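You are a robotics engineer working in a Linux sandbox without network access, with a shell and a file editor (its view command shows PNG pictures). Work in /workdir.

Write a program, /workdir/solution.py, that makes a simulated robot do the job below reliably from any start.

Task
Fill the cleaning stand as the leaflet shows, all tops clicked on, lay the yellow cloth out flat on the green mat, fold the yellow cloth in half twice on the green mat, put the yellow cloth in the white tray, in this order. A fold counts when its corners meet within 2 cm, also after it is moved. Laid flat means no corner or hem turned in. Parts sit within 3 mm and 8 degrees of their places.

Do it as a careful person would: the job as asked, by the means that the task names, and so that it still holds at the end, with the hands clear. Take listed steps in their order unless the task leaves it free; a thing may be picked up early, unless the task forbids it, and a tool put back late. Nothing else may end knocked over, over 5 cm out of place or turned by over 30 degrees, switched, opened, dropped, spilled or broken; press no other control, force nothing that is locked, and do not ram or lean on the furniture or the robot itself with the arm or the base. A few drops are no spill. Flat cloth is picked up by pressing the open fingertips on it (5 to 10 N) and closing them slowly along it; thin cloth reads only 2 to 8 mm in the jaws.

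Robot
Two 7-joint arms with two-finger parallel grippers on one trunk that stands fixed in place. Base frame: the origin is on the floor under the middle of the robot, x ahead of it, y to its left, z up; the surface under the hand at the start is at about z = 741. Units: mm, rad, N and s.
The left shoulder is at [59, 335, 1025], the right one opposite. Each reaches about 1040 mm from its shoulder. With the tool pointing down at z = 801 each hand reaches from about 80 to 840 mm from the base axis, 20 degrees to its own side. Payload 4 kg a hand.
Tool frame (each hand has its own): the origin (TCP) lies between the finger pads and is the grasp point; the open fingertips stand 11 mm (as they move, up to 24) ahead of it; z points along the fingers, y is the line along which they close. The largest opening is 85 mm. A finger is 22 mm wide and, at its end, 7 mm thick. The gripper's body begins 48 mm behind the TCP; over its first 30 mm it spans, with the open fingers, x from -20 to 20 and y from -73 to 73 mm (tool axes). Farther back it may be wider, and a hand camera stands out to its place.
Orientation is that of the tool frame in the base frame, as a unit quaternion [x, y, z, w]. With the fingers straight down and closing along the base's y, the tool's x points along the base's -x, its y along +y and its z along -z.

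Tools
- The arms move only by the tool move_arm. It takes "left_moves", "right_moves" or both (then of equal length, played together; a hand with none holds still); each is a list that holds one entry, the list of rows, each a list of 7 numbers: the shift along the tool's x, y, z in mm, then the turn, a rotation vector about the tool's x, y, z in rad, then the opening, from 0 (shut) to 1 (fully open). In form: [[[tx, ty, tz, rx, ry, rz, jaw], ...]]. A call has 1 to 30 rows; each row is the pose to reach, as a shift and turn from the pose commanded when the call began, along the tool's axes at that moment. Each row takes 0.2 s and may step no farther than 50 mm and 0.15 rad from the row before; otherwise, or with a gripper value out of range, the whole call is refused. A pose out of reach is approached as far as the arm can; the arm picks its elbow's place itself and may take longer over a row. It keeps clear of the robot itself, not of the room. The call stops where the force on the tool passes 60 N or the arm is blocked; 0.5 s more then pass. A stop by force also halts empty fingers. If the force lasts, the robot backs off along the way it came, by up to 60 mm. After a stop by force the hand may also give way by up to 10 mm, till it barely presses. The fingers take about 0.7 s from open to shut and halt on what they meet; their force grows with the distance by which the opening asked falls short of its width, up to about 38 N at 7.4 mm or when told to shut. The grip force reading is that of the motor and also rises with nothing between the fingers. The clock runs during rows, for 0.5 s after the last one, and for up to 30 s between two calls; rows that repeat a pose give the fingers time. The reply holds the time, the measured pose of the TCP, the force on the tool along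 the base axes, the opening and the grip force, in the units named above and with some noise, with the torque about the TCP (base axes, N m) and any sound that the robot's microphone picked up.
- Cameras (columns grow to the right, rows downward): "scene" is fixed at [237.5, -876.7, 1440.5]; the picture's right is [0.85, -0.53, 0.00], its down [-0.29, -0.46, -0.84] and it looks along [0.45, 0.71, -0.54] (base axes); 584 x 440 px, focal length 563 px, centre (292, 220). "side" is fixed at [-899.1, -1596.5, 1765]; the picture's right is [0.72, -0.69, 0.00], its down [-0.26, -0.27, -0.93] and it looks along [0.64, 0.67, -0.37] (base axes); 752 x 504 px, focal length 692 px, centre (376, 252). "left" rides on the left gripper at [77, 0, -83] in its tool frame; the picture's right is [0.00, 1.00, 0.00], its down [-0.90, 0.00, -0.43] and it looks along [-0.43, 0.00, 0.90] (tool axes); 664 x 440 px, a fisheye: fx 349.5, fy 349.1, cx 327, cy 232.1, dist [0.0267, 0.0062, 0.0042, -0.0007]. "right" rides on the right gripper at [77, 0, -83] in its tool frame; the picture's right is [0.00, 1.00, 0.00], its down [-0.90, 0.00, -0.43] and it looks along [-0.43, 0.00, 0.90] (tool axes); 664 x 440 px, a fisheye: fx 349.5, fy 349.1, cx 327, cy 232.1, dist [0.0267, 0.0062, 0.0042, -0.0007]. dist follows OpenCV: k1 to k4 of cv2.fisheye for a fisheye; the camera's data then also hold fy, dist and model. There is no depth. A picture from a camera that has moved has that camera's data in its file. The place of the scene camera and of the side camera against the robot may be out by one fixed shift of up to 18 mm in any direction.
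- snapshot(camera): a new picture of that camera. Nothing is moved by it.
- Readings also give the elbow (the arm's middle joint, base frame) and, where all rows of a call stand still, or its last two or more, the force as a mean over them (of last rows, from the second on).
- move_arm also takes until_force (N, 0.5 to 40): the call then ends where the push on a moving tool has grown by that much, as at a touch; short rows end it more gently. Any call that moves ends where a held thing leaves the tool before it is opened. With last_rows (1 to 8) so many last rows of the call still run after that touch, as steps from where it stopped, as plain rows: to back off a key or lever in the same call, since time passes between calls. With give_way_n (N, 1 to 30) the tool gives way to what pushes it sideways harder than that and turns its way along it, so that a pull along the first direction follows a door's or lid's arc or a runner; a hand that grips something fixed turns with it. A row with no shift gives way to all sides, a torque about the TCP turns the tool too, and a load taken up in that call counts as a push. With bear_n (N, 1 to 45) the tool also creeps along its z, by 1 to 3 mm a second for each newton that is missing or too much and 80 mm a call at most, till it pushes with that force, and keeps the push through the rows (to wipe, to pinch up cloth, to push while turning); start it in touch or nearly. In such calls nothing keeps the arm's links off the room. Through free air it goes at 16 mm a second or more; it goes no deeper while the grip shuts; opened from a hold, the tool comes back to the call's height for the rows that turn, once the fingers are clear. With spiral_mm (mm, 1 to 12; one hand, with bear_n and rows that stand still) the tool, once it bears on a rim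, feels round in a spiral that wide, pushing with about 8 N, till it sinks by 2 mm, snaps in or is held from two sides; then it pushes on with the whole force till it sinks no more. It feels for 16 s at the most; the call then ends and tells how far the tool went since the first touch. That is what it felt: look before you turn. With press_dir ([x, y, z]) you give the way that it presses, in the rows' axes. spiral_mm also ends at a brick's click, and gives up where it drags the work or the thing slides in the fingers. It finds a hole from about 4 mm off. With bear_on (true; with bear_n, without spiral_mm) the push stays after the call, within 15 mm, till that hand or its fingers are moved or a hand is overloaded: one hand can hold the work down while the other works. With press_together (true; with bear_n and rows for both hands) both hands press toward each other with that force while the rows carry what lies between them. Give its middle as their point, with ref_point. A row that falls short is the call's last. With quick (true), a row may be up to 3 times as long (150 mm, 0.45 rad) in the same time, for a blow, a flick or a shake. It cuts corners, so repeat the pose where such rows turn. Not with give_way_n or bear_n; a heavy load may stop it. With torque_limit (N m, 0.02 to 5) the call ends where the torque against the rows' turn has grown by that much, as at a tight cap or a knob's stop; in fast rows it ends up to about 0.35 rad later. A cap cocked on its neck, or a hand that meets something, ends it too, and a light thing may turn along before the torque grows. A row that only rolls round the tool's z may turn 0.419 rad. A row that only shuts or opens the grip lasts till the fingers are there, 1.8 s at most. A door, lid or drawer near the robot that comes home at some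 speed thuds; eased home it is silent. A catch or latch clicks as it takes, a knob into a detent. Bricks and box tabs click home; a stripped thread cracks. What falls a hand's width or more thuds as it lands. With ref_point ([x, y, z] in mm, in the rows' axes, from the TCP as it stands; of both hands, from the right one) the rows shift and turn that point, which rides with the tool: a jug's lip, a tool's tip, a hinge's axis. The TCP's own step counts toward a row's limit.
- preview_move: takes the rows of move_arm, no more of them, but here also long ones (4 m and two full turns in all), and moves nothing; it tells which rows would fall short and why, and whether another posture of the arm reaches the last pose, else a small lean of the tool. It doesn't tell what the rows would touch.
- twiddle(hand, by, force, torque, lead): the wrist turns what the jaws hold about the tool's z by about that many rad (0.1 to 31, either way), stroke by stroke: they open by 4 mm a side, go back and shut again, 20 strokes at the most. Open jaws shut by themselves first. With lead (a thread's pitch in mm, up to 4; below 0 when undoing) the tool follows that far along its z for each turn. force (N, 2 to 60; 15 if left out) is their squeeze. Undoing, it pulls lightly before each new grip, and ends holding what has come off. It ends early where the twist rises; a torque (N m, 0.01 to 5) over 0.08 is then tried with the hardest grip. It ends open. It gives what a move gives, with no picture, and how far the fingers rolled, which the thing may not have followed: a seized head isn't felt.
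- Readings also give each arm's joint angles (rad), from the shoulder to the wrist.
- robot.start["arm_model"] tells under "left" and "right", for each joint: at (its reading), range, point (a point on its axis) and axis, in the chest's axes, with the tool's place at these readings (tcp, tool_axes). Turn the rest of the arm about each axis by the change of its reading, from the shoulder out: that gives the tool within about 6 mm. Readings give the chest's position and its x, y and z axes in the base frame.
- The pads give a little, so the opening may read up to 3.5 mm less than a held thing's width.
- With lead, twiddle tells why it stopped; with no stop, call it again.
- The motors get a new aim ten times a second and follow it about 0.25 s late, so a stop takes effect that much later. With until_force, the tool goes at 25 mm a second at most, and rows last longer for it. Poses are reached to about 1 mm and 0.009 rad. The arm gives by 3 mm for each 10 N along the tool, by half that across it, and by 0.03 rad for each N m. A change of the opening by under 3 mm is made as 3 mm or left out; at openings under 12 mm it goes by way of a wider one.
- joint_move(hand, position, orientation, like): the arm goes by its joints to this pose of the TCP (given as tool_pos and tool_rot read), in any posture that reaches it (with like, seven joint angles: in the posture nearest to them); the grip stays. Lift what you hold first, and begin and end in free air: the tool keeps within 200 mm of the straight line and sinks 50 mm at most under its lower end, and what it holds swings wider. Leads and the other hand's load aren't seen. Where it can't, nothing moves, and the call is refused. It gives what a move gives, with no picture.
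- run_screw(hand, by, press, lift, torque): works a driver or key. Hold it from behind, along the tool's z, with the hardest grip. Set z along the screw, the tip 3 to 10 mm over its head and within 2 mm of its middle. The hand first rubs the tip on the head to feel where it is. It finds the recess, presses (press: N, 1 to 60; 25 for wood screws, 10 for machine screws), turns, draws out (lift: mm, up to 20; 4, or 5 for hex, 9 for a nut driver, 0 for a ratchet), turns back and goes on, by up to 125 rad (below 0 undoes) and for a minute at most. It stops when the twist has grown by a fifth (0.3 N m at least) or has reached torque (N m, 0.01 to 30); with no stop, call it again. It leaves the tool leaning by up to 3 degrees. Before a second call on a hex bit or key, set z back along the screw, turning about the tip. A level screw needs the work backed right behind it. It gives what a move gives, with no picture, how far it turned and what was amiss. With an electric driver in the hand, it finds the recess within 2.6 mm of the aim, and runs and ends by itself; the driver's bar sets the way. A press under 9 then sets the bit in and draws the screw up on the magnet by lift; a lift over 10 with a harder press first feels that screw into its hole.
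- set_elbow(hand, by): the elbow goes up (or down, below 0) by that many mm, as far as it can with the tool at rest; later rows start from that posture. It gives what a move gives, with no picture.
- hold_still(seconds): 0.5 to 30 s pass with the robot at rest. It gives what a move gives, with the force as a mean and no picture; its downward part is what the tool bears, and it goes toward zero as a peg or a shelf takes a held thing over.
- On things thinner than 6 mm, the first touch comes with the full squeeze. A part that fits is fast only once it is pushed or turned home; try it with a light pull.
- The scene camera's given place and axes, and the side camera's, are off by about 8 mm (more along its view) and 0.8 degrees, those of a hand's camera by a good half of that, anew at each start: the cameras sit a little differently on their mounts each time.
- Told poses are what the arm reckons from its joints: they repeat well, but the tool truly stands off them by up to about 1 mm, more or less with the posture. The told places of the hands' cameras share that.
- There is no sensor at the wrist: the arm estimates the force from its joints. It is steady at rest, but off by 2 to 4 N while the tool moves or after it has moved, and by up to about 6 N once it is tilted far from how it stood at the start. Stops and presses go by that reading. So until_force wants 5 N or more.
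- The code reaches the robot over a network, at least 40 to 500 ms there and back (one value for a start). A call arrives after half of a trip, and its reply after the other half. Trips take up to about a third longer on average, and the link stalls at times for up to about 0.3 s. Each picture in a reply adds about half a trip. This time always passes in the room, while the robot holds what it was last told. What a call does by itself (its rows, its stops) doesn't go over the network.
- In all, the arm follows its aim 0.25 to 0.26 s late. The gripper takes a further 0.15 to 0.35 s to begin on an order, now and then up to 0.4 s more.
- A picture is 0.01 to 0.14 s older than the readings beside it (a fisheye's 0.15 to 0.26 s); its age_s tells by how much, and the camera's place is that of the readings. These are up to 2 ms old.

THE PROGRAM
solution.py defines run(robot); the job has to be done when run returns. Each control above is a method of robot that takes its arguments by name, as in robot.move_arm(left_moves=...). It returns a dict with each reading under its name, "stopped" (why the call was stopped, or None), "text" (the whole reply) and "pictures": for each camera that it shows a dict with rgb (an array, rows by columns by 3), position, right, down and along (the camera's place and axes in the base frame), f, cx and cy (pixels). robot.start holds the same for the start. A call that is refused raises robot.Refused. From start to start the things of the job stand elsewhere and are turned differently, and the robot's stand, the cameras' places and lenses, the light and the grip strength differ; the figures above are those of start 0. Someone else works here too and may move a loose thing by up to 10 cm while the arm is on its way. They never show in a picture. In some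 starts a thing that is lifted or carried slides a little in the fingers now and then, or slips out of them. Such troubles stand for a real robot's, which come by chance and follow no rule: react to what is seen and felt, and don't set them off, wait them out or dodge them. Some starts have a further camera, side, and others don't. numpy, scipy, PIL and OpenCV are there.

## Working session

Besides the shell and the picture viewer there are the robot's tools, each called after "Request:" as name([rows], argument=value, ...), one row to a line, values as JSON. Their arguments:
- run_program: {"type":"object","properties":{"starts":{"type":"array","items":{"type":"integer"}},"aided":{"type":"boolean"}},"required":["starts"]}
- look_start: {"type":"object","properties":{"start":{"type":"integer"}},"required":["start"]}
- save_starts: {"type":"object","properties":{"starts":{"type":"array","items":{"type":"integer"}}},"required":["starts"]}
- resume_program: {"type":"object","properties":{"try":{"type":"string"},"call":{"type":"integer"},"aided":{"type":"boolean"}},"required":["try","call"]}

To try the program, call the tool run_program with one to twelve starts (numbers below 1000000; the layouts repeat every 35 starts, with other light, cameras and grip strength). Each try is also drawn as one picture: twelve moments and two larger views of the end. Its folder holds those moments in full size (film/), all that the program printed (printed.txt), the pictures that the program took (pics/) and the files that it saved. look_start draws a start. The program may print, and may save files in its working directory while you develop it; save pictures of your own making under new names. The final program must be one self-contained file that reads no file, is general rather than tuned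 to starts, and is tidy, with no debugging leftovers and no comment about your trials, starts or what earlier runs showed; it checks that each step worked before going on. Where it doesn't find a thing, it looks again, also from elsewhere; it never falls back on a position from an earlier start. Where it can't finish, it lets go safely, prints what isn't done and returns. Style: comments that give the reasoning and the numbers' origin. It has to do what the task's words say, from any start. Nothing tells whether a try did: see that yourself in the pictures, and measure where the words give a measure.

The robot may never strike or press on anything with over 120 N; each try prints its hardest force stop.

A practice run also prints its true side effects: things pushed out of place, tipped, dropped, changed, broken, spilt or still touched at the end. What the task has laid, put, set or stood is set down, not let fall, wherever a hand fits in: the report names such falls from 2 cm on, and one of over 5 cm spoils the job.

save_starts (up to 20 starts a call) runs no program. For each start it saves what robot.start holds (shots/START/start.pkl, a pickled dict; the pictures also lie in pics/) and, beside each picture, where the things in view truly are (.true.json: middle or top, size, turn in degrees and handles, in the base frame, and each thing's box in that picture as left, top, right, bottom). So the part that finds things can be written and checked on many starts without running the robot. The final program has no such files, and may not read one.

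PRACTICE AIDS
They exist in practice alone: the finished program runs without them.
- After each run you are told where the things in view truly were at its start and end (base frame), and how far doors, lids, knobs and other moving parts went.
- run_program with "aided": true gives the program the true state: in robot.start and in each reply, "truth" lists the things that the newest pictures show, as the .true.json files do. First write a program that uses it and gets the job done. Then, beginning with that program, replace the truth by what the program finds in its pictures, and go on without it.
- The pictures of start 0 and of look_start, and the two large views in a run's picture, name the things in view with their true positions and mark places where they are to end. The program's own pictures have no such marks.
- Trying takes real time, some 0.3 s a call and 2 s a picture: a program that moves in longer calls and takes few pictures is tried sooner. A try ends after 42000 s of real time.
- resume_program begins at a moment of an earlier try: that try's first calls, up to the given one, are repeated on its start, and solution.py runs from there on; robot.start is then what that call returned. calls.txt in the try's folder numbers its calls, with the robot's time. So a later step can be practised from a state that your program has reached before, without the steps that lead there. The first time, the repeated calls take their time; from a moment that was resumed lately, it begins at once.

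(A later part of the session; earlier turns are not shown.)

Request:
run_program(starts=[29,8,34,25,21,1,17,2,18,24,3,12], aided=true)

```text
start 29: the program ran to its end; ended at 1590 s after 597 calls; force stops 1, the hardest at 67 N; side effects: cl blower on the floor; picture: runs/048_start29/film.png
truly, at the start (base frame, mm): screen spray bottle middle [560.0, 422.0, 787.0], turned -122.0 degrees; dust blower bulb middle [367.0, 205.0, 784.0], turned 138.0 degrees; glue remover bottle middle [454.0, 434.0, 777.0], turned 0.0 degrees; swab tube middle [522.0, 200.0, 780.0], turned -94.0 degrees; lens brush middle [425.0, 263.0, 778.0], turned -134.0 degrees; spray cap middle [603.0, 248.0, 756.0], turned 43.0 degrees; blower nozzle middle [588.0, 331.0, 751.0], turned 163.0 degrees; dropper cap middle [470.0, 222.0, 752.0], turned 84.0 degrees; swab cap middle [470.0, 387.0, 752.0], turned -40.0 degrees; yellow cloth middle [444.0, -417.0, 760.0], its own corners [[529.0, -385.0, 744.0], [506.0, -467.0, 745.0], [374.0, -437.0, 744.0], [349.0, -326.0, 744.0]], 31% lying open; green mat top [570.0, -34.0, 745.0], turned -96.0 degrees; tray top [756.0, -412.0, 747.0], turned -107.0 degrees; cleaning stand middle [675.0, 287.0, 758.0], turned -96.0 degrees; white tray middle [756.0, -412.0, 756.0], turned -107.0 degrees
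truly, at the end (base frame, mm): screen spray bottle middle [560.0, 422.0, 787.0], turned -122.0 degrees; dust blower bulb middle [504.0, -448.0, 25.0], turned -80.0 degrees; glue remover bottle middle [454.0, 434.0, 777.0], turned 0.0 degrees; swab tube middle [522.0, 200.0, 780.0], turned -94.0 degrees; lens brush middle [425.0, 263.0, 778.0], turned -134.0 degrees; spray cap middle [603.0, 248.0, 756.0], turned 43.0 degrees; blower nozzle middle [588.0, 331.0, 751.0], turned 163.0 degrees; dropper cap middle [470.0, 222.0, 752.0], turned 84.0 degrees; swab cap middle [470.0, 387.0, 752.0], turned -40.0 degrees; yellow cloth middle [553.0, -34.0, 752.0], its own corners [[472.0, -17.0, 746.0], [664.0, 87.0, 750.0], [594.0, -175.0, 750.0], [377.0, -117.0, 747.0]], 63% lying open; green mat top [570.0, -34.0, 745.0], turned -96.0 degrees; tray top [756.0, -412.0, 747.0], turned -107.0 degrees; cleaning stand middle [675.0, 287.0, 758.0], turned -96.0 degrees; leaflet middle [921.0, 181.0, 876.0], turned -97.0 degrees; white tray middle [756.0, -412.0, 756.0], turned -107.0 degrees
truly, parts that move: teal mailer left inner wall turns from 90 (shut) to 0 (open) degrees: 0 at the start, 0 to 0 on the way, 0 at the end; teal mailer left wall top turns from 90 (shut) to 0 (open) degrees: 0 at the start, 0 to 0 on the way, 0 at the end; teal mailer left outer wall turns from 90 (shut) to 0 (open) degrees: 0 at the start, 0 to 0 on the way, 0 at the end; teal mailer left front ear turns from 90 (shut) to 0 (open) degrees: -0 at the start, -0 to -0 on the way, -0 at the end; teal mailer left back ear turns from 90 (shut) to 0 (open) degrees: 0 at the start, 0 to 0 on the way, 0 at the end
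real 4300 s; CLOTH hang [[-229, 11, 122], [-238, 125, 354], [-252, -134, 300], [-220, -120, 62]] 0.11 t 1581.2

start 8: the program ran to its end; ended at 2037 s after 766 calls; force stops 0; side effects: none; picture: runs/048_start8/film.png
truly, at the start (base frame, mm): screen spray bottle middle [467.0, 432.0, 784.0], turned -62.0 degrees; dust blower bulb middle [555.0, 476.0, 781.0], turned -126.0 degrees; glue remover bottle middle [453.0, 381.0, 774.0], turned -95.0 degrees; swab tube middle [534.0, 419.0, 777.0], turned 174.0 degrees; lens brush middle [518.0, 337.0, 775.0], turned -111.0 degrees; spray cap middle [632.0, 564.0, 753.0], turned 165.0 degrees; blower nozzle middle [403.0, 457.0, 748.0], turned 156.0 degrees; dropper cap middle [428.0, 506.0, 749.0], turned -87.0 degrees; swab cap middle [401.0, 329.0, 749.0], turned 140.0 degrees; yellow cloth middle [404.0, -278.0, 758.0], its own corners [[491.0, -264.0, 749.0], [449.0, -336.0, 741.0], [324.0, -280.0, 741.0], [343.0, -167.0, 741.0]], 31% lying open; green mat top [584.0, 97.0, 742.0], turned -96.0 degrees; tray top [845.0, -238.0, 744.0], turned -84.0 degrees; cleaning stand middle [690.0, 417.0, 755.0], turned -96.0 degrees
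truly, at the end (base frame, mm): screen spray bottle middle [467.0, 432.0, 784.0], turned -62.0 degrees; dust blower bulb middle [555.0, 476.0, 781.0], turned -126.0 degrees; glue remover bottle middle [453.0, 381.0, 774.0], turned -95.0 degrees; swab tube middle [534.0, 419.0, 777.0], turned 174.0 degrees; lens brush middle [518.0, 337.0, 775.0], turned -111.0 degrees; spray cap middle [632.0, 564.0, 753.0], turned 165.0 degrees; blower nozzle middle [403.0, 457.0, 748.0], turned 156.0 degrees; dropper cap middle [428.0, 506.0, 749.0], turned -87.0 degrees; swab cap middle [401.0, 329.0, 749.0], turned 140.0 degrees; yellow cloth middle [627.0, 76.0, 762.0], its own corners [[583.0, 28.0, 770.0], [591.0, -19.0, 743.0], [583.0, 124.0, 749.0], [680.0, 233.0, 759.0]], 22% lying open; green mat top [584.0, 97.0, 742.0], turned -96.0 degrees; tray top [845.0, -238.0, 744.0], turned -84.0 degrees; cleaning stand middle [690.0, 417.0, 755.0], turned -96.0 degrees; leaflet middle [938.0, 234.0, 873.0], turned -91.0 degrees; white tray middle [845.0, -238.0, 753.0], turned -84.0 degrees
truly, parts that move: teal mailer left inner wall turns from 90 (shut) to 0 (open) degrees: 0 at the start, 0 to 0 on the way, 0 at the end; teal mailer left wall top turns from 90 (shut) to 0 (open) degrees: 0 at the start, 0 to 0 on the way, 0 at the end; teal mailer left outer wall turns from 90 (shut) to 0 (open) degrees: 0 at the start, 0 to 0 on the way, 0 at the end; teal mailer left front ear turns from 90 (shut) to 0 (open) degrees: -0 at the start, -0 to -0 on the way, -0 at the end; teal mailer front wall turns from 90 (shut) to 0 (open) degrees: 0 at the start, 0 to 0 on the way, 0 at the end; teal mailer left lid wing turns from 90 (shut) to 0 (open) degrees: 0 at the start, 0 to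 0 on the way, 0 at the end; teal mailer left back ear turns from 90 (shut) to 0 (open) degrees: 0 at the start, 0 to 0 on the way, 0 at the end
real 5857 s; CLOTH hang [[-279, -92, 262], [-186, -110, 181], [-288, -49, 308], [-249, 129, 334]] 0.19 t 2027.2

start 34: the program ran to its end; ended at 1080 s after 377 calls; force stops 0; side effects: none; picture: runs/048_start34/film.png
truly, at the start (base frame, mm): screen spray bottle middle [358.0, 433.0, 787.0], turned 78.0 degrees; dust blower bulb middle [351.0, 515.0, 784.0], turned 54.0 degrees; glue remover bottle middle [548.0, 365.0, 777.0], turned -46.0 degrees; swab tube middle [351.0, 345.0, 780.0], turned 133.0 degrees; lens brush middle [415.0, 354.0, 778.0], turned -101.0 degrees; spray cap middle [429.0, 510.0, 756.0], turned 168.0 degrees; blower nozzle middle [544.0, 459.0, 751.0], turned -99.0 degrees; dropper cap middle [487.0, 334.0, 752.0], turned 158.0 degrees; swab cap middle [424.0, 394.0, 752.0], turned -18.0 degrees; yellow cloth middle [528.0, -239.0, 761.0], its own corners [[609.0, -187.0, 744.0], [599.0, -276.0, 745.0], [468.0, -269.0, 745.0], [416.0, -164.0, 744.0]], 30% lying open; green mat top [576.0, 101.0, 745.0], turned -85.0 degrees; tray top [802.0, -235.0, 747.0], turned -68.0 degrees; cleaning stand middle [619.0, 436.0, 758.0], turned -85.0 degrees; leaflet middle [901.0, 275.0, 876.0], turned -87.0 degrees
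truly, at the end (base frame, mm): screen spray bottle middle [358.0, 433.0, 787.0], turned 78.0 degrees; dust blower bulb middle [351.0, 515.0, 784.0], turned 54.0 degrees; glue remover bottle middle [548.0, 365.0, 777.0], turned -46.0 degrees; swab tube middle [351.0, 345.0, 780.0], turned 133.0 degrees; lens brush middle [415.0, 354.0, 778.0], turned -101.0 degrees; spray cap middle [429.0, 510.0, 756.0], turned 168.0 degrees; blower nozzle middle [544.0, 459.0, 751.0], turned -99.0 degrees; dropper cap middle [487.0, 334.0, 752.0], turned 158.0 degrees; swab cap middle [424.0, 394.0, 752.0], turned -18.0 degrees; yellow cloth middle [552.0, 74.0, 753.0], its own corners [[582.0, -33.0, 749.0], [455.0, 19.0, 767.0], [401.0, 190.0, 750.0], [603.0, 219.0, 749.0]], 62% lying open; green mat top [576.0, 101.0, 745.0], turned -85.0 degrees; tray top [802.0, -235.0, 747.0], turned -68.0 degrees; cleaning stand middle [619.0, 436.0, 758.0], turned -85.0 degrees; leaflet middle [901.0, 275.0, 876.0], turned -87.0 degrees; white tray middle [802.0, -235.0, 756.0], turned -68.0 degrees
truly, parts that move: teal mailer left front ear turns from 90 (shut) to 0 (open) degrees: -0 at the start, -0 to -0 on the way, -0 at the end; teal mailer left inner wall turns from 90 (shut) to 0 (open) degrees: 0 at the start, 0 to 0 on the way, 0 at the end; teal mailer left wall top turns from 90 (shut) to 0 (open) degrees: 0 at the start, 0 to 0 on the way, 0 at the end; teal mailer left outer wall turns from 90 (shut) to 0 (open) degrees: 0 at the start, 0 to 0 on the way, 0 at the end; teal mailer left back ear turns from 90 (shut) to 0 (open) degrees: 0 at the start, 0 to 0 on the way, 0 at the end
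real 1979 s; CLOTH hang [[-246, -129, 278], [-251, -160, 87], [-238, 108, 64], [-240, 109, 270]] 0.12 t 1069.2

start 25: the program ran to its end; ended at 974 s after 528 calls; force stops 0; side effects: none; picture: runs/048_start25/film.png
truly, at the start (base frame, mm): screen spray bottle middle [577.0, 452.0, 791.0], turned -69.0 degrees; dust blower bulb middle [643.0, 503.0, 787.0], turned 159.0 degrees; glue remover bottle middle [581.0, 504.0, 781.0], turned -66.0 degrees; swab tube middle [596.0, 287.0, 784.0], turned 99.0 degrees; lens brush middle [640.0, 390.0, 781.0], turned -78.0 degrees; spray cap middle [508.0, 492.0, 760.0], turned 171.0 degrees; blower nozzle middle [546.0, 401.0, 755.0], turned -166.0 degrees; dropper cap middle [543.0, 294.0, 755.0], turned 41.0 degrees; swab cap middle [674.0, 428.0, 756.0], turned -74.0 degrees; yellow cloth middle [638.0, -362.0, 766.0], its own corners [[722.0, -338.0, 748.0], [688.0, -415.0, 749.0], [544.0, -385.0, 754.0], [566.0, -260.0, 748.0]], 27% lying open; green mat top [699.0, 51.0, 749.0], turned -86.0 degrees; tray top [1023.0, -204.0, 751.0], turned -110.0 degrees; cleaning stand middle [746.0, 385.0, 762.0], turned -86.0 degrees
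truly, at the end (base frame, mm): screen spray bottle middle [577.0, 452.0, 791.0], turned -69.0 degrees; dust blower bulb middle [643.0, 503.0, 787.0], turned 159.0 degrees; glue remover bottle middle [581.0, 504.0, 781.0], turned -66.0 degrees; swab tube middle [596.0, 287.0, 784.0], turned 99.0 degrees; lens brush middle [640.0, 390.0, 781.0], turned -78.0 degrees; spray cap middle [508.0, 492.0, 760.0], turned 171.0 degrees; blower nozzle middle [546.0, 401.0, 755.0], turned -166.0 degrees; dropper cap middle [543.0, 294.0, 755.0], turned 41.0 degrees; swab cap middle [674.0, 428.0, 756.0], turned -74.0 degrees; yellow cloth middle [1033.0, -203.0, 755.0], its own corners [[1000.0, -117.0, 754.0], [998.0, -107.0, 752.0], [995.0, -109.0, 756.0], [1000.0, -112.0, 752.0]], 27% lying open; green mat top [699.0, 51.0, 749.0], turned -86.0 degrees; tray top [1023.0, -204.0, 751.0], turned -110.0 degrees; teal mailer left front ear middle [586.0, -654.0, 748.0], turned to -0.0 degrees (shut 90.0, open 0.0); teal mailer left inner wall middle [679.0, -564.0, 748.0], turned to 0.0 degrees (shut 90.0, open 0.0); teal mailer left wall top middle [682.0, -601.0, 748.0], turned to 0.0 degrees (shut 90.0, open 0.0); teal mailer left outer wall middle [685.0, -639.0, 748.0], turned to 0.0 degrees (shut 90.0, open 0.0)
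truly, parts that move: teal mailer left front ear turns from 90 (shut) to 0 (open) degrees: -0 at the start, -0 to -0 on the way, -0 at the end; teal mailer left inner wall turns from 90 (shut) to 0 (open) degrees: 0 at the start, 0 to 0 on the way, 0 at the end; teal mailer left wall top turns from 90 (shut) to 0 (open) degrees: 0 at the start, 0 to 0 on the way, 0 at the end; teal mailer left outer wall turns from 90 (shut) to 0 (open) degrees: 0 at the start, 0 to 0 on the way, 0 at the end; teal mailer left back ear turns from 90 (shut) to 0 (open) degrees: 0 at the start, 0 to 0 on the way, 0 at the end; teal mailer left lid wing turns from 90 (shut) to 0 (open) degrees: 0 at the start, 0 to 0 on the way, 0 at the end
real 1433 s; TROUBLE the yellow cloth is not in view

start 21: the program ran to its end; ended at 1008 s after 395 calls; force stops 0; side effects: none; picture: runs/048_start21/film.png
truly, at the start (base frame, mm): screen spray bottle middle [461.0, 386.0, 780.0], turned 101.0 degrees; dust blower bulb middle [523.0, 490.0, 776.0], turned 164.0 degrees; glue remover bottle middle [591.0, 421.0, 770.0], turned 45.0 degrees; swab tube middle [518.0, 307.0, 773.0], turned 104.0 degrees; lens brush middle [576.0, 303.0, 770.0], turned -112.0 degrees; spray cap middle [649.0, 426.0, 749.0], turned -5.0 degrees; blower nozzle middle [498.0, 236.0, 744.0], turned 173.0 degrees; dropper cap middle [665.0, 497.0, 744.0], turned 150.0 degrees; swab cap middle [645.0, 314.0, 745.0], turned -93.0 degrees; yellow cloth middle [652.0, -413.0, 755.0], its own corners [[720.0, -364.0, 736.0], [729.0, -444.0, 736.0], [590.0, -456.0, 736.0], [637.0, -325.0, 755.0]], 23% lying open; green mat top [687.0, 9.0, 738.0], turned -86.0 degrees; tray top [897.0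, -335.0, 740.0], turned -100.0 degrees; cleaning stand middle [734.0, 343.0, 751.0], turned -86.0 degrees
truly, at the end (base frame, mm): screen spray bottle middle [461.0, 386.0, 780.0], turned 101.0 degrees; dust blower bulb middle [523.0, 490.0, 776.0], turned 164.0 degrees; glue remover bottle middle [591.0, 421.0, 770.0], turned 45.0 degrees; swab tube middle [518.0, 307.0, 773.0], turned 104.0 degrees; lens brush middle [576.0, 303.0, 770.0], turned -112.0 degrees; spray cap middle [649.0, 426.0, 749.0], turned -5.0 degrees; blower nozzle middle [498.0, 236.0, 744.0], turned 173.0 degrees; dropper cap middle [665.0, 497.0, 744.0], turned 150.0 degrees; swab cap middle [645.0, 314.0, 745.0], turned -93.0 degrees; yellow cloth middle [878.0, -332.0, 744.0], its own corners [[811.0, -256.0, 750.0], [821.0, -258.0, 748.0], [823.0, -266.0, 747.0], [812.0, -253.0, 750.0]], 27% lying open; green mat top [687.0, 9.0, 738.0], turned -86.0 degrees; tray top [897.0, -335.0, 740.0], turned -100.0 degrees; white tray middle [897.0, -335.0, 748.0], turned -100.0 degrees; teal mailer left inner wall middle [665.0, -606.0, 737.0], turned to 0.0 degrees (shut 90.0, open 0.0)
truly, parts that move: teal mailer left front ear turns from 90 (shut) to 0 (open) degrees: -0 at the start, -0 to -0 on the way, -0 at the end; teal mailer left inner wall turns from 90 (shut) to 0 (open) degrees: 0 at the start, 0 to 0 on the way, 0 at the end; teal mailer left wall top turns from 90 (shut) to 0 (open) degrees: 0 at the start, 0 to 0 on the way, 0 at the end; teal mailer left back ear turns from 90 (shut) to 0 (open) degrees: 0 at the start, 0 to 0 on the way, 0 at the end; teal mailer left outer wall turns from 90 (shut) to 0 (open) degrees: 0 at the start, 0 to 0 on the way, 0 at the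 end; teal mailer left lid wing turns from 90 (shut) to 0 (open) degrees: 0 at the start, 0 to 0 on the way, 0 at the end
real 2338 s; DONE 7

start 1: the program ran to its end; ended at 1434 s after 512 calls; force stops 0; side effects: none; picture: runs/048_start1/film.png
truly, at the start (base frame, mm): screen spray bottle middle [509.0, 422.0, 779.0], turned -73.0 degrees; dust blower bulb middle [516.0, 265.0, 776.0], turned -130.0 degrees; glue remover bottle middle [427.0, 496.0, 769.0], turned 167.0 degrees; swab tube middle [544.0, 377.0, 772.0], turned -44.0 degrees; lens brush middle [588.0, 294.0, 770.0], turned -103.0 degrees; spray cap middle [601.0, 369.0, 748.0], turned -54.0 degrees; blower nozzle middle [567.0, 494.0, 743.0], turned -120.0 degrees; dropper cap middle [430.0, 265.0, 744.0], turned -1.0 degrees; swab cap middle [408.0, 319.0, 744.0], turned 169.0 degrees; yellow cloth middle [592.0, -299.0, 753.0], its own corners [[651.0, -238.0, 746.0], [662.0, -316.0, 737.0], [543.0, -359.0, 736.0], [497.0, -226.0, 736.0]], 28% lying open; green mat top [636.0, 48.0, 737.0], turned -83.0 degrees; tray top [946.0, -234.0, 739.0], turned -58.0 degrees; cleaning stand middle [668.0, 384.0, 750.0], turned -83.0 degrees; leaflet middle [935.0, 308.0, 868.0], turned -81.0 degrees
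truly, at the end (base frame, mm): screen spray bottle middle [509.0, 422.0, 779.0], turned -73.0 degrees; dust blower bulb middle [516.0, 265.0, 776.0], turned -130.0 degrees; glue remover bottle middle [427.0, 496.0, 769.0], turned 167.0 degrees; swab tube middle [544.0, 377.0, 772.0], turned -44.0 degrees; lens brush middle [588.0, 294.0, 770.0], turned -103.0 degrees; spray cap middle [601.0, 369.0, 748.0], turned -54.0 degrees; blower nozzle middle [567.0, 494.0, 743.0], turned -120.0 degrees; dropper cap middle [430.0, 265.0, 744.0], turned -1.0 degrees; swab cap middle [408.0, 319.0, 744.0], turned 169.0 degrees; yellow cloth middle [602.0, 20.0, 740.0], its own corners [[662.0, 181.0, 743.0], [453.0, 146.0, 740.0], [489.0, -143.0, 744.0], [664.0, -100.0, 740.0]], 80% lying open; green mat top [636.0, 48.0, 737.0], turned -83.0 degrees; tray top [946.0, -234.0, 739.0], turned -58.0 degrees; cleaning stand middle [668.0, 384.0, 750.0], turned -83.0 degrees; leaflet middle [935.0, 308.0, 868.0], turned -81.0 degrees; white tray middle [946.0, -234.0, 748.0], turned -58.0 degrees
truly, parts that move: teal mailer left front ear turns from 90 (shut) to 0 (open) degrees: -0 at the start, -0 to -0 on the way, -0 at the end; teal mailer left inner wall turns from 90 (shut) to 0 (open) degrees: 0 at the start, 0 to 0 on the way, 0 at the end; teal mailer left wall top turns from 90 (shut) to 0 (open) degrees: 0 at the start, 0 to 0 on the way, 0 at the end; teal mailer left outer wall turns from 90 (shut) to 0 (open) degrees: 0 at the start, 0 to 0 on the way, 0 at the end; teal mailer left back ear turns from 90 (shut) to 0 (open) degrees: 0 at the start, 0 to 0 on the way, 0 at the end
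real 2724 s; CLOTH hang [[-244, 124, 297], [-218, 115, 61], [-219, -171, 62], [-240, -144, 276]] 0.13 t 1424.6

start 17: the program ran to its end; ended at 1146 s after 458 calls; force stops 0; side effects: none; picture: runs/048_start17/film.png
truly, at the start (base frame, mm): screen spray bottle middle [420.0, 368.0, 783.0], turned -84.0 degrees; dust blower bulb middle [569.0, 360.0, 779.0], turned -26.0 degrees; glue remover bottle middle [392.0, 537.0, 773.0], turned -6.0 degrees; swab tube middle [385.0, 313.0, 776.0], turned -66.0 degrees; lens brush middle [433.0, 312.0, 773.0], turned -75.0 degrees; spray cap middle [349.0, 480.0, 752.0], turned -73.0 degrees; blower nozzle middle [562.0, 419.0, 747.0], turned 25.0 degrees; dropper cap middle [463.0, 384.0, 747.0], turned 107.0 degrees; swab cap middle [529.0, 567.0, 748.0], turned 52.0 degrees; yellow cloth middle [553.0, -315.0, 758.0], its own corners [[619.0, -242.0, 740.0], [644.0, -332.0, 740.0], [503.0, -396.0, 740.0], [469.0, -258.0, 740.0]], 30% lying open; green mat top [609.0, 102.0, 741.0], turned -83.0 degrees; tray top [926.0, -136.0, 743.0], turned -116.0 degrees; cleaning stand middle [640.0, 438.0, 754.0], turned -83.0 degrees
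truly, at the end (base frame, mm): screen spray bottle middle [420.0, 368.0, 783.0], turned -84.0 degrees; dust blower bulb middle [569.0, 360.0, 779.0], turned -26.0 degrees; glue remover bottle middle [392.0, 537.0, 773.0], turned -6.0 degrees; swab tube middle [409.0, 318.0, 749.0], turned -42.0 degrees; lens brush middle [433.0, 312.0, 773.0], turned -75.0 degrees; spray cap middle [349.0, 480.0, 752.0], turned -73.0 degrees; blower nozzle middle [562.0, 419.0, 747.0], turned 25.0 degrees; dropper cap middle [463.0, 384.0, 747.0], turned 107.0 degrees; swab cap middle [529.0, 567.0, 748.0], turned 52.0 degrees; yellow cloth middle [927.0, -124.0, 747.0], its own corners [[892.0, -31.0, 745.0], [902.0, -33.0, 748.0], [900.0, -39.0, 750.0], [890.0, -23.0, 744.0]], 28% lying open; green mat top [609.0, 102.0, 741.0], turned -83.0 degrees; tray top [926.0, -136.0, 743.0], turned -116.0 degrees; teal mailer left front ear middle [526.0, -607.0, 740.0], turned to -0.0 degrees (shut 90.0, open 0.0); teal mailer left inner wall middle [615.0, -513.0, 740.0], turned to 0.0 degrees (shut 90.0, open 0.0); teal mailer left wall top middle [619.0, -550.0, 740.0], turned to 0.0 degrees (shut 90.0, open 0.0); teal mailer left outer wall middle [624.0, -588.0, 740.0], turned to 0.0 degrees (shut 90.0, open 0.0)
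truly, parts that move: teal mailer left front ear turns from 90 (shut) to 0 (open) degrees: -0 at the start, -0 to -0 on the way, -0 at the end; teal mailer left inner wall turns from 90 (shut) to 0 (open) degrees: 0 at the start, 0 to 0 on the way, 0 at the end; teal mailer left wall top turns from 90 (shut) to 0 (open) degrees: 0 at the start, 0 to 0 on the way, 0 at the end; teal mailer left outer wall turns from 90 (shut) to 0 (open) degrees: 0 at the start, 0 to 0 on the way, 0 at the end; teal mailer left back ear turns from 90 (shut) to 0 (open) degrees: 0 at the start, 0 to 0 on the way, 0 at the end; teal mailer left lid wing turns from 90 (shut) to 0 (open) degrees: 0 at the start, 0 to 0 on the way, 0 at the end
real 1537 s; TROUBLE the yellow cloth is not in view

start 2: the program ran to its end; ended at 1643 s after 621 calls; force stops 0; side effects: none; picture: runs/048_start2/film.png
truly, at the start (base frame, mm): screen spray bottle middle [498.0, 389.0, 792.0], turned -56.0 degrees; dust blower bulb middle [583.0, 349.0, 789.0], turned -86.0 degrees; glue remover bottle middle [502.0, 451.0, 782.0], turned -27.0 degrees; swab tube middle [458.0, 500.0, 785.0], turned -160.0 degrees; lens brush middle [522.0, 280.0, 783.0], turned -80.0 degrees; spray cap middle [598.0, 441.0, 761.0], turned -77.0 degrees; blower nozzle middle [514.0, 523.0, 756.0], turned -177.0 degrees; dropper cap middle [473.0, 311.0, 757.0], turned 106.0 degrees; swab cap middle [575.0, 289.0, 757.0], turned 1.0 degrees; yellow cloth middle [616.0, -276.0, 767.0], its own corners [[705.0, -249.0, 749.0], [658.0, -325.0, 749.0], [533.0, -290.0, 749.0], [615.0, -180.0, 749.0]], 29% lying open; green mat top [650.0, 62.0, 750.0], turned -85.0 degrees; tray top [901.0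, -247.0, 752.0], turned -55.0 degrees; cleaning stand middle [692.0, 397.0, 763.0], turned -85.0 degrees
truly, at the end (base frame, mm): screen spray bottle middle [498.0, 389.0, 792.0], turned -56.0 degrees; dust blower bulb middle [583.0, 349.0, 789.0], turned -86.0 degrees; glue remover bottle middle [502.0, 451.0, 782.0], turned -27.0 degrees; swab tube middle [458.0, 500.0, 785.0], turned -160.0 degrees; lens brush middle [522.0, 280.0, 783.0], turned -80.0 degrees; spray cap middle [598.0, 441.0, 761.0], turned -77.0 degrees; dropper cap middle [473.0, 311.0, 757.0], turned 106.0 degrees; swab cap middle [575.0, 289.0, 757.0], turned 1.0 degrees; yellow cloth middle [687.0, -5.0, 760.0], its own corners [[696.0, 169.0, 751.0], [678.0, -69.0, 753.0], [575.0, -128.0, 751.0], [679.0, -62.0, 754.0]], 32% lying open; green mat top [650.0, 62.0, 750.0], turned -85.0 degrees; tray top [901.0, -247.0, 752.0], turned -55.0 degrees; cleaning stand middle [692.0, 397.0, 763.0], turned -85.0 degrees; leaflet middle [984.0, 250.0, 881.0], turned -85.0 degrees; white tray middle [901.0, -247.0, 761.0], turned -55.0 degrees
truly, parts that move: teal mailer left front ear turns from 90 (shut) to 0 (open) degrees: -0 at the start, -0 to -0 on the way, -0 at the end; teal mailer left inner wall turns from 90 (shut) to 0 (open) degrees: 0 at the start, 0 to 0 on the way, 0 at the end; teal mailer left wall top turns from 90 (shut) to 0 (open) degrees: 0 at the start, 0 to 0 on the way, 0 at the end; teal mailer left outer wall turns from 90 (shut) to 0 (open) degrees: 0 at the start, 0 to 0 on the way, 0 at the end; teal mailer left back ear turns from 90 (shut) to 0 (open) degrees: 0 at the start, 0 to 0 on the way, 0 at the end
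real 4377 s; CLOTH hang [[-237, 110, 329], [-253, -134, 303], [-217, -168, 102], [-251, -121, 301]] 0.13 t 1634.3

start 18: the program ran to its end; ended at 2575 s after 941 calls; force stops 0; side effects: none; picture: runs/048_start18/film.png
truly, at the start (base frame, mm): screen spray bottle middle [554.0, 491.0, 786.0], turned 7.0 degrees; dust blower bulb middle [519.0, 273.0, 782.0], turned 8.0 degrees; glue remover bottle middle [449.0, 331.0, 776.0], turned -83.0 degrees; swab tube middle [442.0, 259.0, 779.0], turned 60.0 degrees; lens brush middle [402.0, 248.0, 776.0], turned -54.0 degrees; spray cap middle [436.0, 486.0, 755.0], turned -53.0 degrees; blower nozzle middle [360.0, 275.0, 750.0], turned -101.0 degrees; dropper cap middle [477.0, 396.0, 751.0], turned -107.0 degrees; swab cap middle [530.0, 220.0, 751.0], turned -65.0 degrees; yellow cloth middle [496.0, -381.0, 759.0], its own corners [[576.0, -338.0, 743.0], [554.0, -423.0, 743.0], [423.0, -419.0, 743.0], [396.0, -291.0, 743.0]], 33% lying open; green mat top [588.0, 10.0, 744.0], turned -86.0 degrees; tray top [898.0, -285.0, 746.0], turned -69.0 degrees; cleaning stand middle [635.0, 344.0, 757.0], turned -86.0 degrees
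truly, at the end (base frame, mm): screen spray bottle middle [554.0, 491.0, 786.0], turned 7.0 degrees; dust blower bulb middle [519.0, 273.0, 782.0], turned 8.0 degrees; glue remover bottle middle [449.0, 331.0, 776.0], turned -83.0 degrees; swab tube middle [442.0, 259.0, 779.0], turned 60.0 degrees; lens brush middle [402.0, 248.0, 776.0], turned -54.0 degrees; spray cap middle [436.0, 486.0, 755.0], turned -53.0 degrees; blower nozzle middle [360.0, 275.0, 750.0], turned -101.0 degrees; dropper cap middle [477.0, 396.0, 751.0], turned -107.0 degrees; swab cap middle [530.0, 220.0, 751.0], turned -65.0 degrees; yellow cloth middle [626.0, -10.0, 752.0], its own corners [[534.0, 31.0, 764.0], [642.0, 153.0, 751.0], [568.0, -17.0, 745.0], [678.0, -147.0, 746.0]], 43% lying open; green mat top [588.0, 10.0, 744.0], turned -86.0 degrees; tray top [898.0, -285.0, 746.0], turned -69.0 degrees; cleaning stand middle [635.0, 344.0, 757.0], turned -86.0 degrees; leaflet middle [930.0, 224.0, 875.0], turned -85.0 degrees; white tray middle [898.0, -285.0, 754.0], turned -69.0 degrees
truly, parts that move: teal mailer left inner wall turns from 90 (shut) to 0 (open) degrees: 0 at the start, 0 to 0 on the way, 0 at the end; teal mailer left front ear turns from 90 (shut) to 0 (open) degrees: -0 at the start, -0 to -0 on the way, -0 at the end; teal mailer left wall top turns from 90 (shut) to 0 (open) degrees: 0 at the start, 0 to 0 on the way, 0 at the end; teal mailer left outer wall turns from 90 (shut) to 0 (open) degrees: 0 at the start, 0 to 0 on the way, 0 at the end; teal mailer left back ear turns from 90 (shut) to 0 (open) degrees: 0 at the start, 0 to 0 on the way, 0 at the end
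real 7295 s; CLOTH hang [[-268, 20, 192], [-234, 140, 303], [-193, -36, 139], [-243, -168, 316]] 0.17 t 2564.9

start 24: the program ran to its end; ended at 753 s after 267 calls; force stops 0; side effects: none; picture: runs/048_start24/film.png
truly, at the start (base frame, mm): screen spray bottle middle [530.0, 151.0, 780.0], turned 128.0 degrees; dust blower bulb middle [614.0, 171.0, 777.0], turned 180.0 degrees; glue remover bottle middle [645.0, 286.0, 770.0], turned 166.0 degrees; swab tube middle [469.0, 323.0, 773.0], turned -176.0 degrees; lens brush middle [596.0, 236.0, 771.0], turned -65.0 degrees; spray cap middle [544.0, 293.0, 749.0], turned 157.0 degrees; blower nozzle middle [575.0, 373.0, 744.0], turned -50.0 degrees; dropper cap middle [492.0, 240.0, 745.0], turned -107.0 degrees; swab cap middle [495.0, 368.0, 745.0], turned 27.0 degrees; yellow cloth middle [502.0, -446.0, 753.0], its own corners [[588.0, -444.0, 737.0], [538.0, -512.0, 737.0], [429.0, -439.0, 737.0], [463.0, -324.0, 737.0]], 30% lying open; green mat top [624.0, -89.0, 738.0], turned -94.0 degrees; tray top [759.0, -468.0, 740.0], turned -88.0 degrees; cleaning stand middle [718.0, 235.0, 751.0], turned -94.0 degrees
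truly, at the end (base frame, mm): screen spray bottle middle [530.0, 151.0, 780.0], turned 128.0 degrees; dust blower bulb middle [614.0, 171.0, 777.0], turned 180.0 degrees; glue remover bottle middle [645.0, 286.0, 770.0], turned 166.0 degrees; swab tube middle [469.0, 323.0, 773.0], turned -176.0 degrees; lens brush middle [596.0, 236.0, 771.0], turned -65.0 degrees; spray cap middle [544.0, 293.0, 749.0], turned 157.0 degrees; blower nozzle middle [575.0, 373.0, 744.0], turned -50.0 degrees; dropper cap middle [492.0, 240.0, 745.0], turned -107.0 degrees; swab cap middle [495.0, 368.0, 745.0], turned 27.0 degrees; yellow cloth middle [733.0, -490.0, 746.0], its own corners [[656.0, -464.0, 764.0], [651.0, -442.0, 765.0], [652.0, -443.0, 767.0], [654.0, -463.0, 765.0]], 26% lying open; green mat top [624.0, -89.0, 738.0], turned -94.0 degrees; tray top [759.0, -468.0, 740.0], turned -88.0 degrees; white tray middle [759.0, -468.0, 749.0], turned -88.0 degrees; teal mailer left inner wall middle [515.0, -694.0, 738.0], turned to 0.0 degrees (shut 90.0, open 0.0); teal mailer left wall top middle [512.0, -731.0, 738.0], turned to 0.0 degrees (shut 90.0, open 0.0); teal mailer left back ear middle [608.0, -785.0, 738.0], turned to 0.0 degrees (shut 90.0, open 0.0)
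truly, parts that move: teal mailer left inner wall turns from 90 (shut) to 0 (open) degrees: 0 at the start, 0 to 0 on the way, 0 at the end; teal mailer left wall top turns from 90 (shut) to 0 (open) degrees: 0 at the start, 0 to 0 on the way, 0 at the end; teal mailer left front ear turns from 90 (shut) to 0 (open) degrees: -0 at the start, -0 to -0 on the way, -0 at the end; teal mailer left outer wall turns from 90 (shut) to 0 (open) degrees: 0 at the start, 0 to 0 on the way, 0 at the end; teal mailer left back ear turns from 90 (shut) to 0 (open) degrees: 0 at the start, 0 to 0 on the way, 0 at the end; teal mailer left lid wing turns from 90 (shut) to 0 (open) degrees: 0 at the start, 0 to 0 on the way, 0 at the end
real 1272 s; DONE 6

start 3: the program ran to its end; ended at 1556 s after 611 calls; force stops 0; side effects: none; picture: runs/048_start3/film.png
truly, at the start (base frame, mm): screen spray bottle middle [626.0, 523.0, 776.0], turned -57.0 degrees; dust blower bulb middle [513.0, 400.0, 772.0], turned -139.0 degrees; glue remover bottle middle [613.0, 465.0, 766.0], turned -98.0 degrees; swab tube middle [442.0, 405.0, 769.0], turned -31.0 degrees; lens brush middle [594.0, 351.0, 766.0], turned -121.0 degrees; spray cap middle [433.0, 309.0, 745.0], turned 65.0 degrees; blower nozzle middle [508.0, 323.0, 740.0], turned 141.0 degrees; dropper cap middle [546.0, 504.0, 740.0], turned -163.0 degrees; swab cap middle [587.0, 278.0, 741.0], turned 51.0 degrees; yellow cloth middle [577.0, -286.0, 751.0], its own corners [[658.0, -273.0, 733.0], [633.0, -355.0, 739.0], [512.0, -277.0, 733.0], [597.0, -187.0, 733.0]], 26% lying open; green mat top [669.0, 61.0, 734.0], turned -85.0 degrees; tray top [875.0, -299.0, 736.0], turned -96.0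 degrees; cleaning stand middle [708.0, 397.0, 747.0], turned -85.0 degrees
truly, at the end (base frame, mm): screen spray bottle middle [626.0, 523.0, 776.0], turned -57.0 degrees; dust blower bulb middle [513.0, 400.0, 772.0], turned -139.0 degrees; glue remover bottle middle [613.0, 465.0, 766.0], turned -98.0 degrees; swab tube middle [442.0, 405.0, 769.0], turned -31.0 degrees; lens brush middle [594.0, 351.0, 766.0], turned -121.0 degrees; spray cap middle [433.0, 309.0, 745.0], turned 65.0 degrees; blower nozzle middle [508.0, 323.0, 740.0], turned 141.0 degrees; dropper cap middle [546.0, 504.0, 740.0], turned -163.0 degrees; swab cap middle [587.0, 278.0, 741.0], turned 51.0 degrees; yellow cloth middle [851.0, -306.0, 740.0], its own corners [[777.0, -253.0, 743.0], [775.0, -250.0, 743.0], [778.0, -237.0, 744.0], [777.0, -235.0, 737.0]], 26% lying open; green mat top [669.0, 61.0, 734.0], turned -85.0 degrees; tray top [875.0, -299.0, 736.0], turned -96.0 degrees; white tray middle [875.0, -299.0, 744.0], turned -96.0 degrees; teal mailer left inner wall middle [664.0, -554.0, 733.0], turned to 0.0 degrees (shut 90.0, open 0.0); teal mailer left wall top middle [668.0, -591.0, 733.0], turned to 0.0 degrees (shut 90.0, open 0.0)
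truly, parts that move: teal mailer left front ear turns from 90 (shut) to 0 (open) degrees: -0 at the start, -0 to -0 on the way, -0 at the end; teal mailer left inner wall turns from 90 (shut) to 0 (open) degrees: 0 at the start, 0 to 0 on the way, 0 at the end; teal mailer left wall top turns from 90 (shut) to 0 (open) degrees: 0 at the start, 0 to 0 on the way, 0 at the end; teal mailer left outer wall turns from 90 (shut) to 0 (open) degrees: 0 at the start, 0 to 0 on the way, 0 at the end; teal mailer left back ear turns from 90 (shut) to 0 (open) degrees: 0 at the start, 0 to 0 on the way, 0 at the end; teal mailer left lid wing turns from 90 (shut) to 0 (open) degrees: 0 at the start, 0 to 0 on the way, 0 at the end
real 3855 s; DONE 11

start 12: the program ran to its end; ended at 1044 s after 391 calls; force stops 0; side effects: none; picture: runs/048_start12/film.png
truly, at the start (base frame, mm): screen spray bottle middle [586.0, 414.0, 777.0], turned 96.0 degrees; dust blower bulb middle [614.0, 477.0, 773.0], turned 0.0 degrees; glue remover bottle middle [599.0, 313.0, 766.0], turned 58.0 degrees; swab tube middle [519.0, 390.0, 769.0], turned -94.0 degrees; lens brush middle [454.0, 269.0, 767.0], turned -102.0 degrees; spray cap middle [607.0, 230.0, 745.0], turned -116.0 degrees; blower nozzle middle [515.0, 310.0, 740.0], turned -163.0 degrees; dropper cap middle [484.0, 228.0, 741.0], turned -71.0 degrees; swab cap middle [473.0, 374.0, 741.0], turned 146.0 degrees; yellow cloth middle [557.0, -347.0, 749.0], its own corners [[640.0, -328.0, 733.0], [601.0, -403.0, 734.0], [479.0, -362.0, 733.0], [492.0, -232.0, 733.0]], 32% lying open; green mat top [638.0, 7.0, 734.0], turned -91.0 degrees; tray top [838.0, -325.0, 736.0], turned -59.0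 degrees; cleaning stand middle [714.0, 335.0, 747.0], turned -91.0 degrees; white tray middle [838.0, -325.0, 745.0], turned -59.0 degrees
truly, at the end (base frame, mm): screen spray bottle middle [586.0, 414.0, 777.0], turned 96.0 degrees; dust blower bulb middle [614.0, 477.0, 773.0], turned 0.0 degrees; glue remover bottle middle [599.0, 313.0, 766.0], turned 58.0 degrees; swab tube middle [519.0, 390.0, 769.0], turned -94.0 degrees; lens brush middle [454.0, 269.0, 767.0], turned -102.0 degrees; spray cap middle [607.0, 230.0, 745.0], turned -116.0 degrees; blower nozzle middle [515.0, 310.0, 740.0], turned -163.0 degrees; dropper cap middle [484.0, 228.0, 741.0], turned -71.0 degrees; swab cap middle [473.0, 374.0, 741.0], turned 146.0 degrees; yellow cloth middle [650.0, 10.0, 741.0], its own corners [[684.0, -154.0, 736.0], [625.0, 112.0, 738.0], [662.0, 179.0, 744.0], [493.0, -58.0, 748.0]], 54% lying open; green mat top [638.0, 7.0, 734.0], turned -91.0 degrees; tray top [838.0, -325.0, 736.0], turned -59.0 degrees; teal mailer left inner wall middle [562.0, -604.0, 734.0], turned to 0.0 degrees (shut 90.0, open 0.0); teal mailer left front ear middle [461.0, -685.0, 734.0], turned to -0.0 degrees (shut 90.0, open 0.0); teal mailer left wall top middle [562.0, -641.0, 734.0], turned to 0.0 degrees (shut 90.0, open 0.0); teal mailer left outer wall middle [561.0, -679.0, 734.0], turned to 0.0 degrees (shut 90.0, open 0.0)
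truly, parts that move: teal mailer left inner wall turns from 90 (shut) to 0 (open) degrees: 0 at the start, 0 to 0 on the way, 0 at the end; teal mailer left front ear turns from 90 (shut) to 0 (open) degrees: -0 at the start, -0 to -0 on the way, -0 at the end; teal mailer left wall top turns from 90 (shut) to 0 (open) degrees: 0 at the start, 0 to 0 on the way, 0 at the end; teal mailer left outer wall turns from 90 (shut) to 0 (open) degrees: 0 at the start, 0 to 0 on the way, 0 at the end; teal mailer left back ear turns from 90 (shut) to 0 (open) degrees: 0 at the start, 0 to 0 on the way, 0 at the end
real 2094 s; TROUBLE the cloth is out of reach
```

```bash
cd /workdir && python3 dev/cs.py 48
```

```text
1: | .26#16 r2.3 l2.0 .49#29 P2.3 | .71#33 P2.3/3.3 .74#39 | 1.00#42 FLAT P4.0/2.0 | .49#48 oh24/27 R(12,0.03,0.97,0) F2.3/2.0 | .33#55 R(52,56,0.70,183) P5.6 l2.0 .36#68 P2.3 | .61#72 P3.3/5.0 | .76#78 P2.3/2.3 | .72#84 P3.3/3.3 | .77#90 P2.3/2.6 | .74#96 r0.0 r0.0 r0.0 P2.3 l2.0 .34#113 P2.3 | .77#117 P2.6/2.3 | .80#123 P3.6/3.3
2: | .28#16 r3.2 l2.0 .48#27 P2.3 | .59#31 P3.2 l2.0 .25#41 | .28#42 r2.0 l2.9 .39#52 P3.5 .38#55 P3.2 .40#58 P3.5 | .31#62 P3.5 l2.3 .24#72 | .25#73 r2.0 l2.9 .47#85 P2.3 | .44#89 P3.2 l2.0 .48#102 P2.3 | .45#106 r2.0 l2.0 .45#118 P2.3 | .72#122 P2.3/2.3 | .85#128 P11.3/2.9 | .85#134 P4.1/2.3 | .85#140 P9.9/5.2 | .85#146 P2.9 l2.3 .35#159 P2.9
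3: | .25#16 r2.4 l1.5 .47#29 P3.6 .45#32 P2.4 | .42#36 P3.6 l2.0 .46#47 P3.2 .46#50 P2.8 | .69#54 P9.2/2.4 .73#60 | 1.00#63 FLAT P2.4/2.4 | .50#69 oh28/23 R(17,2,0.96,0) r0.0 r0.0 r0.0 P3.6 l2.4 .36#86 P8.8 .36#89 P3.6 .35#92 P9.2 | .43#96 P2.4 l2.8 .27#106 | .28#107 r2.0 l2.0 .57#117 P2.4 | .78#121 P7.6/2.4 .72#127 | 1.00#130 FLAT P2.4/2.4 | .49#136 oh26/25 R(12,2,0.97,0) F2.4/2.4 | .26#143 R(2,6,0.97,185) E3.6 | .25#151 R(5,2,0.96,139) in-2 DONE
8: | .31#16 r0.0 r4.1 !(the cloth does not hang from the hand) | .22#22 !(the cloth is no longer where it was) | .18#24 r7.7 l1.7 !(a hand stays 53 mm short of its aim) | .33#37 P2.4 l2.4 .31#50 P2.4 | .33#54 r1.9 l1.9 .36#67 P2.4 | .34#71 P2.9 l2.9 .36#83 P2.9 | .35#87 r1.7 l1.9 .44#98 P3.6 .43#101 P3.1 .44#104 P2.9 | .25#108 P3.1 l1.9 .28#118 | .34#119 r0.0 r0.0 r1.7 l1.9 .45#135 P1.9 | .37#139 P4.3 l3.6 !(a hand stays 24 mm short of its aim) | .34#152 r2.9 l1.9 .25#165 | .28#166 P4.1 l1.9 .31#179 P3.6 .30#182 P8.9 .31#185 P2.4
12: | .31#16 r0.0 r3.2 !(the cloth does not hang from the hand) | .21#26 !(the cloth is no longer where it was) | .20#28 r7.6 l2.0 .33#38 P2.4 | .73#42 P5.2/2.4 | .75#48 P2.4/2.8 | .75#54 P2.8/2.4 | .76#60 P2.8/2.8 | .77#66 P2.4 l2.0 .44#79 P2.4 | .53#83 !(the cloth is out of reach) | .53#84 !(the cloth is out of reach) | .53#85 !(the cloth is out of reach) | .53#86 !(the cloth is out of reach)
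17: | .29#16 r2.1 l2.1 .44#26 P2.3 | .88#30 P2.3/2.3 .73#36 | .99#39 FLAT P2.3/2.3 | .49#45 oh26/26 R(10,0.5,0.98,0) !(w's line, as far along as the tool got) | .49#46 oh26/26 R(8,0.5,0.98,0) !(w's line, as far along as the tool got) | .49#47 oh27/26 R(8,1,0.98,0) !(w's line, as far along as the tool got) | .49#48 oh26/26 R(9,1,0.97,0) F2.9/2.1 | .26#55 R(0.94,7,0.97,0) E2.1 | .25#63 .25#64 .25#65 .25#66 .25#67 .25#68 .25#69 .25#70 !(the yellow cloth is not in view) | .25#73 .25#74 .25#75 .25#76 .25#77 .25#78 .25#79 .25#80 !(the yellow cloth is not in view) | .25#83 .25#84 .25#85 .25#86 .25#87 .25#88 .25#89 .25#90 !(the yellow cloth is not in view) | .25#93 .25#94 .25#95 .25#96 .25#97 .25#98 .25#99 .25#100 !(the yellow cloth is not in view)
18: | .31#16 r0.0 r2.9 l0.0 l2.3 .30#37 P3.6 .32#40 P4.4 .31#43 P2.3 | .44#47 P2.3 l2.9 .20#60 | .29#61 r9.2 l2.0 .40#71 P2.3 !(a hand stays 296 mm short of its aim) | .29#75 .28#76 P2.3 l2.0 .32#86 P3.6 .30#89 P4.4 .30#92 | .30#93 r2.3 l2.9 .31#103 P3.2 .31#106 P4.0 .30#109 | .29#110 P4.4 l3.2 .42#120 P4.4 .40#123 P4.4 .41#126 P2.9 | .27#130 r0.0 r2.0 l2.3 .41#142 P3.2 .45#145 P4.8 .45#148 P2.9 | .29#152 P2.9 l2.3 .38#163 P4.0 .39#166 P3.6 .38#169 P2.9 | .28#173 r1.6 l1.6 .47#186 P3.6 .46#189 P6.0 .47#192 P6.4 | .32#196 P4.0 l2.9 .24#206 | .25#207 r3.2 l2.3 .42#219 P2.9 | .35#223 P4.8 l2.3 .30#236 P7.5 .31#239 P2.9
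21: | .23#16 r2.8 l2.0 .26#28 | .28#29 P2.4 l2.0 .43#41 P4.8 .44#44 P2.8 | .40#48 r1.6 l2.0 .47#61 P3.2 .45#64 P3.2 .45#67 P2.8 | .71#71 P2.4/2.4 .68#77 | 1.00#80 FLAT P2.4/2.4 | .49#86 oh27/28 R(9,2,0.97,0) F2.4/2.0 | .26#93 R(4,5,0.97,0) E4.0 | .26#101 R(8,4,0.96,0) in-8 DONE
24: | .29#16 r1.5 l1.9 .44#26 P1.9 | .86#30 P6.8/5.7 .70#36 | 1.00#39 FLAT P2.3/2.3 | .49#45 oh27/28 R(8,2,0.98,0) F2.3/2.3 | .26#52 R(6,6,0.97,0) E3.0 | .26#60 R(4,4,0.96,0) in5 !(the tray's rim is in the way) | .25#63 R(3,5,0.95,0) in2 DONE
25: | .27#16 r2.9 l2.0 .44#26 P2.3 | .86#30 P2.3/2.3 .75#36 | 1.01#39 FLAT P2.3/2.3 | .49#45 oh27/25 R(7,3,0.97,0) F2.3/2.3 | .24#52 R(-8,8,0.97,124) E3.5 | .10#60 .10#61 .10#62 .10#63 .09#64 .09#65 .09#66 .09#67 !(the yellow cloth is not in view) | .10#70 .10#71 .10#72 .10#73 .10#74 .10#75 .09#76 .09#77 !(the yellow cloth is not in view) | .10#80 .10#81 .09#82 .09#83 .09#84 .09#85 .09#86 .09#87 !(the yellow cloth is not in view) | .10#90 .10#91 .10#92 .09#93 .09#94 .09#95 .09#96 .09#97 !(the yellow cloth is not in view) | .10#100 .10#101 .10#102 .10#103 .10#104 .09#105 .09#106 .09#107 !(the yellow cloth is not in view) | .10#110 .10#111 .10#112 .10#113 .09#114 .09#115 .09#116 .09#117 !(the yellow cloth is not in view) | .10#120 .10#121 .10#122 .10#123 .09#124 .09#125 .09#126 .09#127 !(the yellow cloth is not in view)
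29: | .30#16 r0.0 r2.9 l2.0 .36#28 P3.2 .36#31 P2.3 | .72#35 P2.3/2.3 .75#41 | 1.00#44 FLAT P2.3/2.3 | .49#50 oh25/34 R(9,2,0.97,0) !(w's line, as far along as the tool got) | .49#51 oh25/34 R(9,2,0.96,0) !(commanded pose is now the measured one) | .49#52 oh25/34 R(8,2,0.97,0) F2.3/2.0 | .29#59 R(16,28,0.86,0) P3.2 l2.9 .25#72 | .26#73 r6.5 l2.9 .25#83 | .25#84 P4.9 l3.2 .19#97 | .24#98 r3.2 l3.2 .24#111 | .25#112 P3.2 l2.3 .33#125 P9.2 .32#128 P4.3 .31#131 P6.5 | .32#135 r2.3 l2.0 .51#147 P2.3
34: | .29#16 r2.0 l2.0 .47#28 P2.3 | .62#32 !(the cloth is out of reach) | .62#33 !(the cloth is out of reach) | .62#34 !(the cloth is out of reach) | .62#35 !(the cloth is out of reach) | .62#36 P0.0 !(the cloth is not in the fingers) | .60#39 P2.3/4.0 | .63#45 P2.3/4.0 | .69#51 P8.5/4.3 | .68#57 P3.2/5.2 | .55#63 r2.9 l2.9 .36#76 P2.3 | .78#80 P2.3/2.3
```

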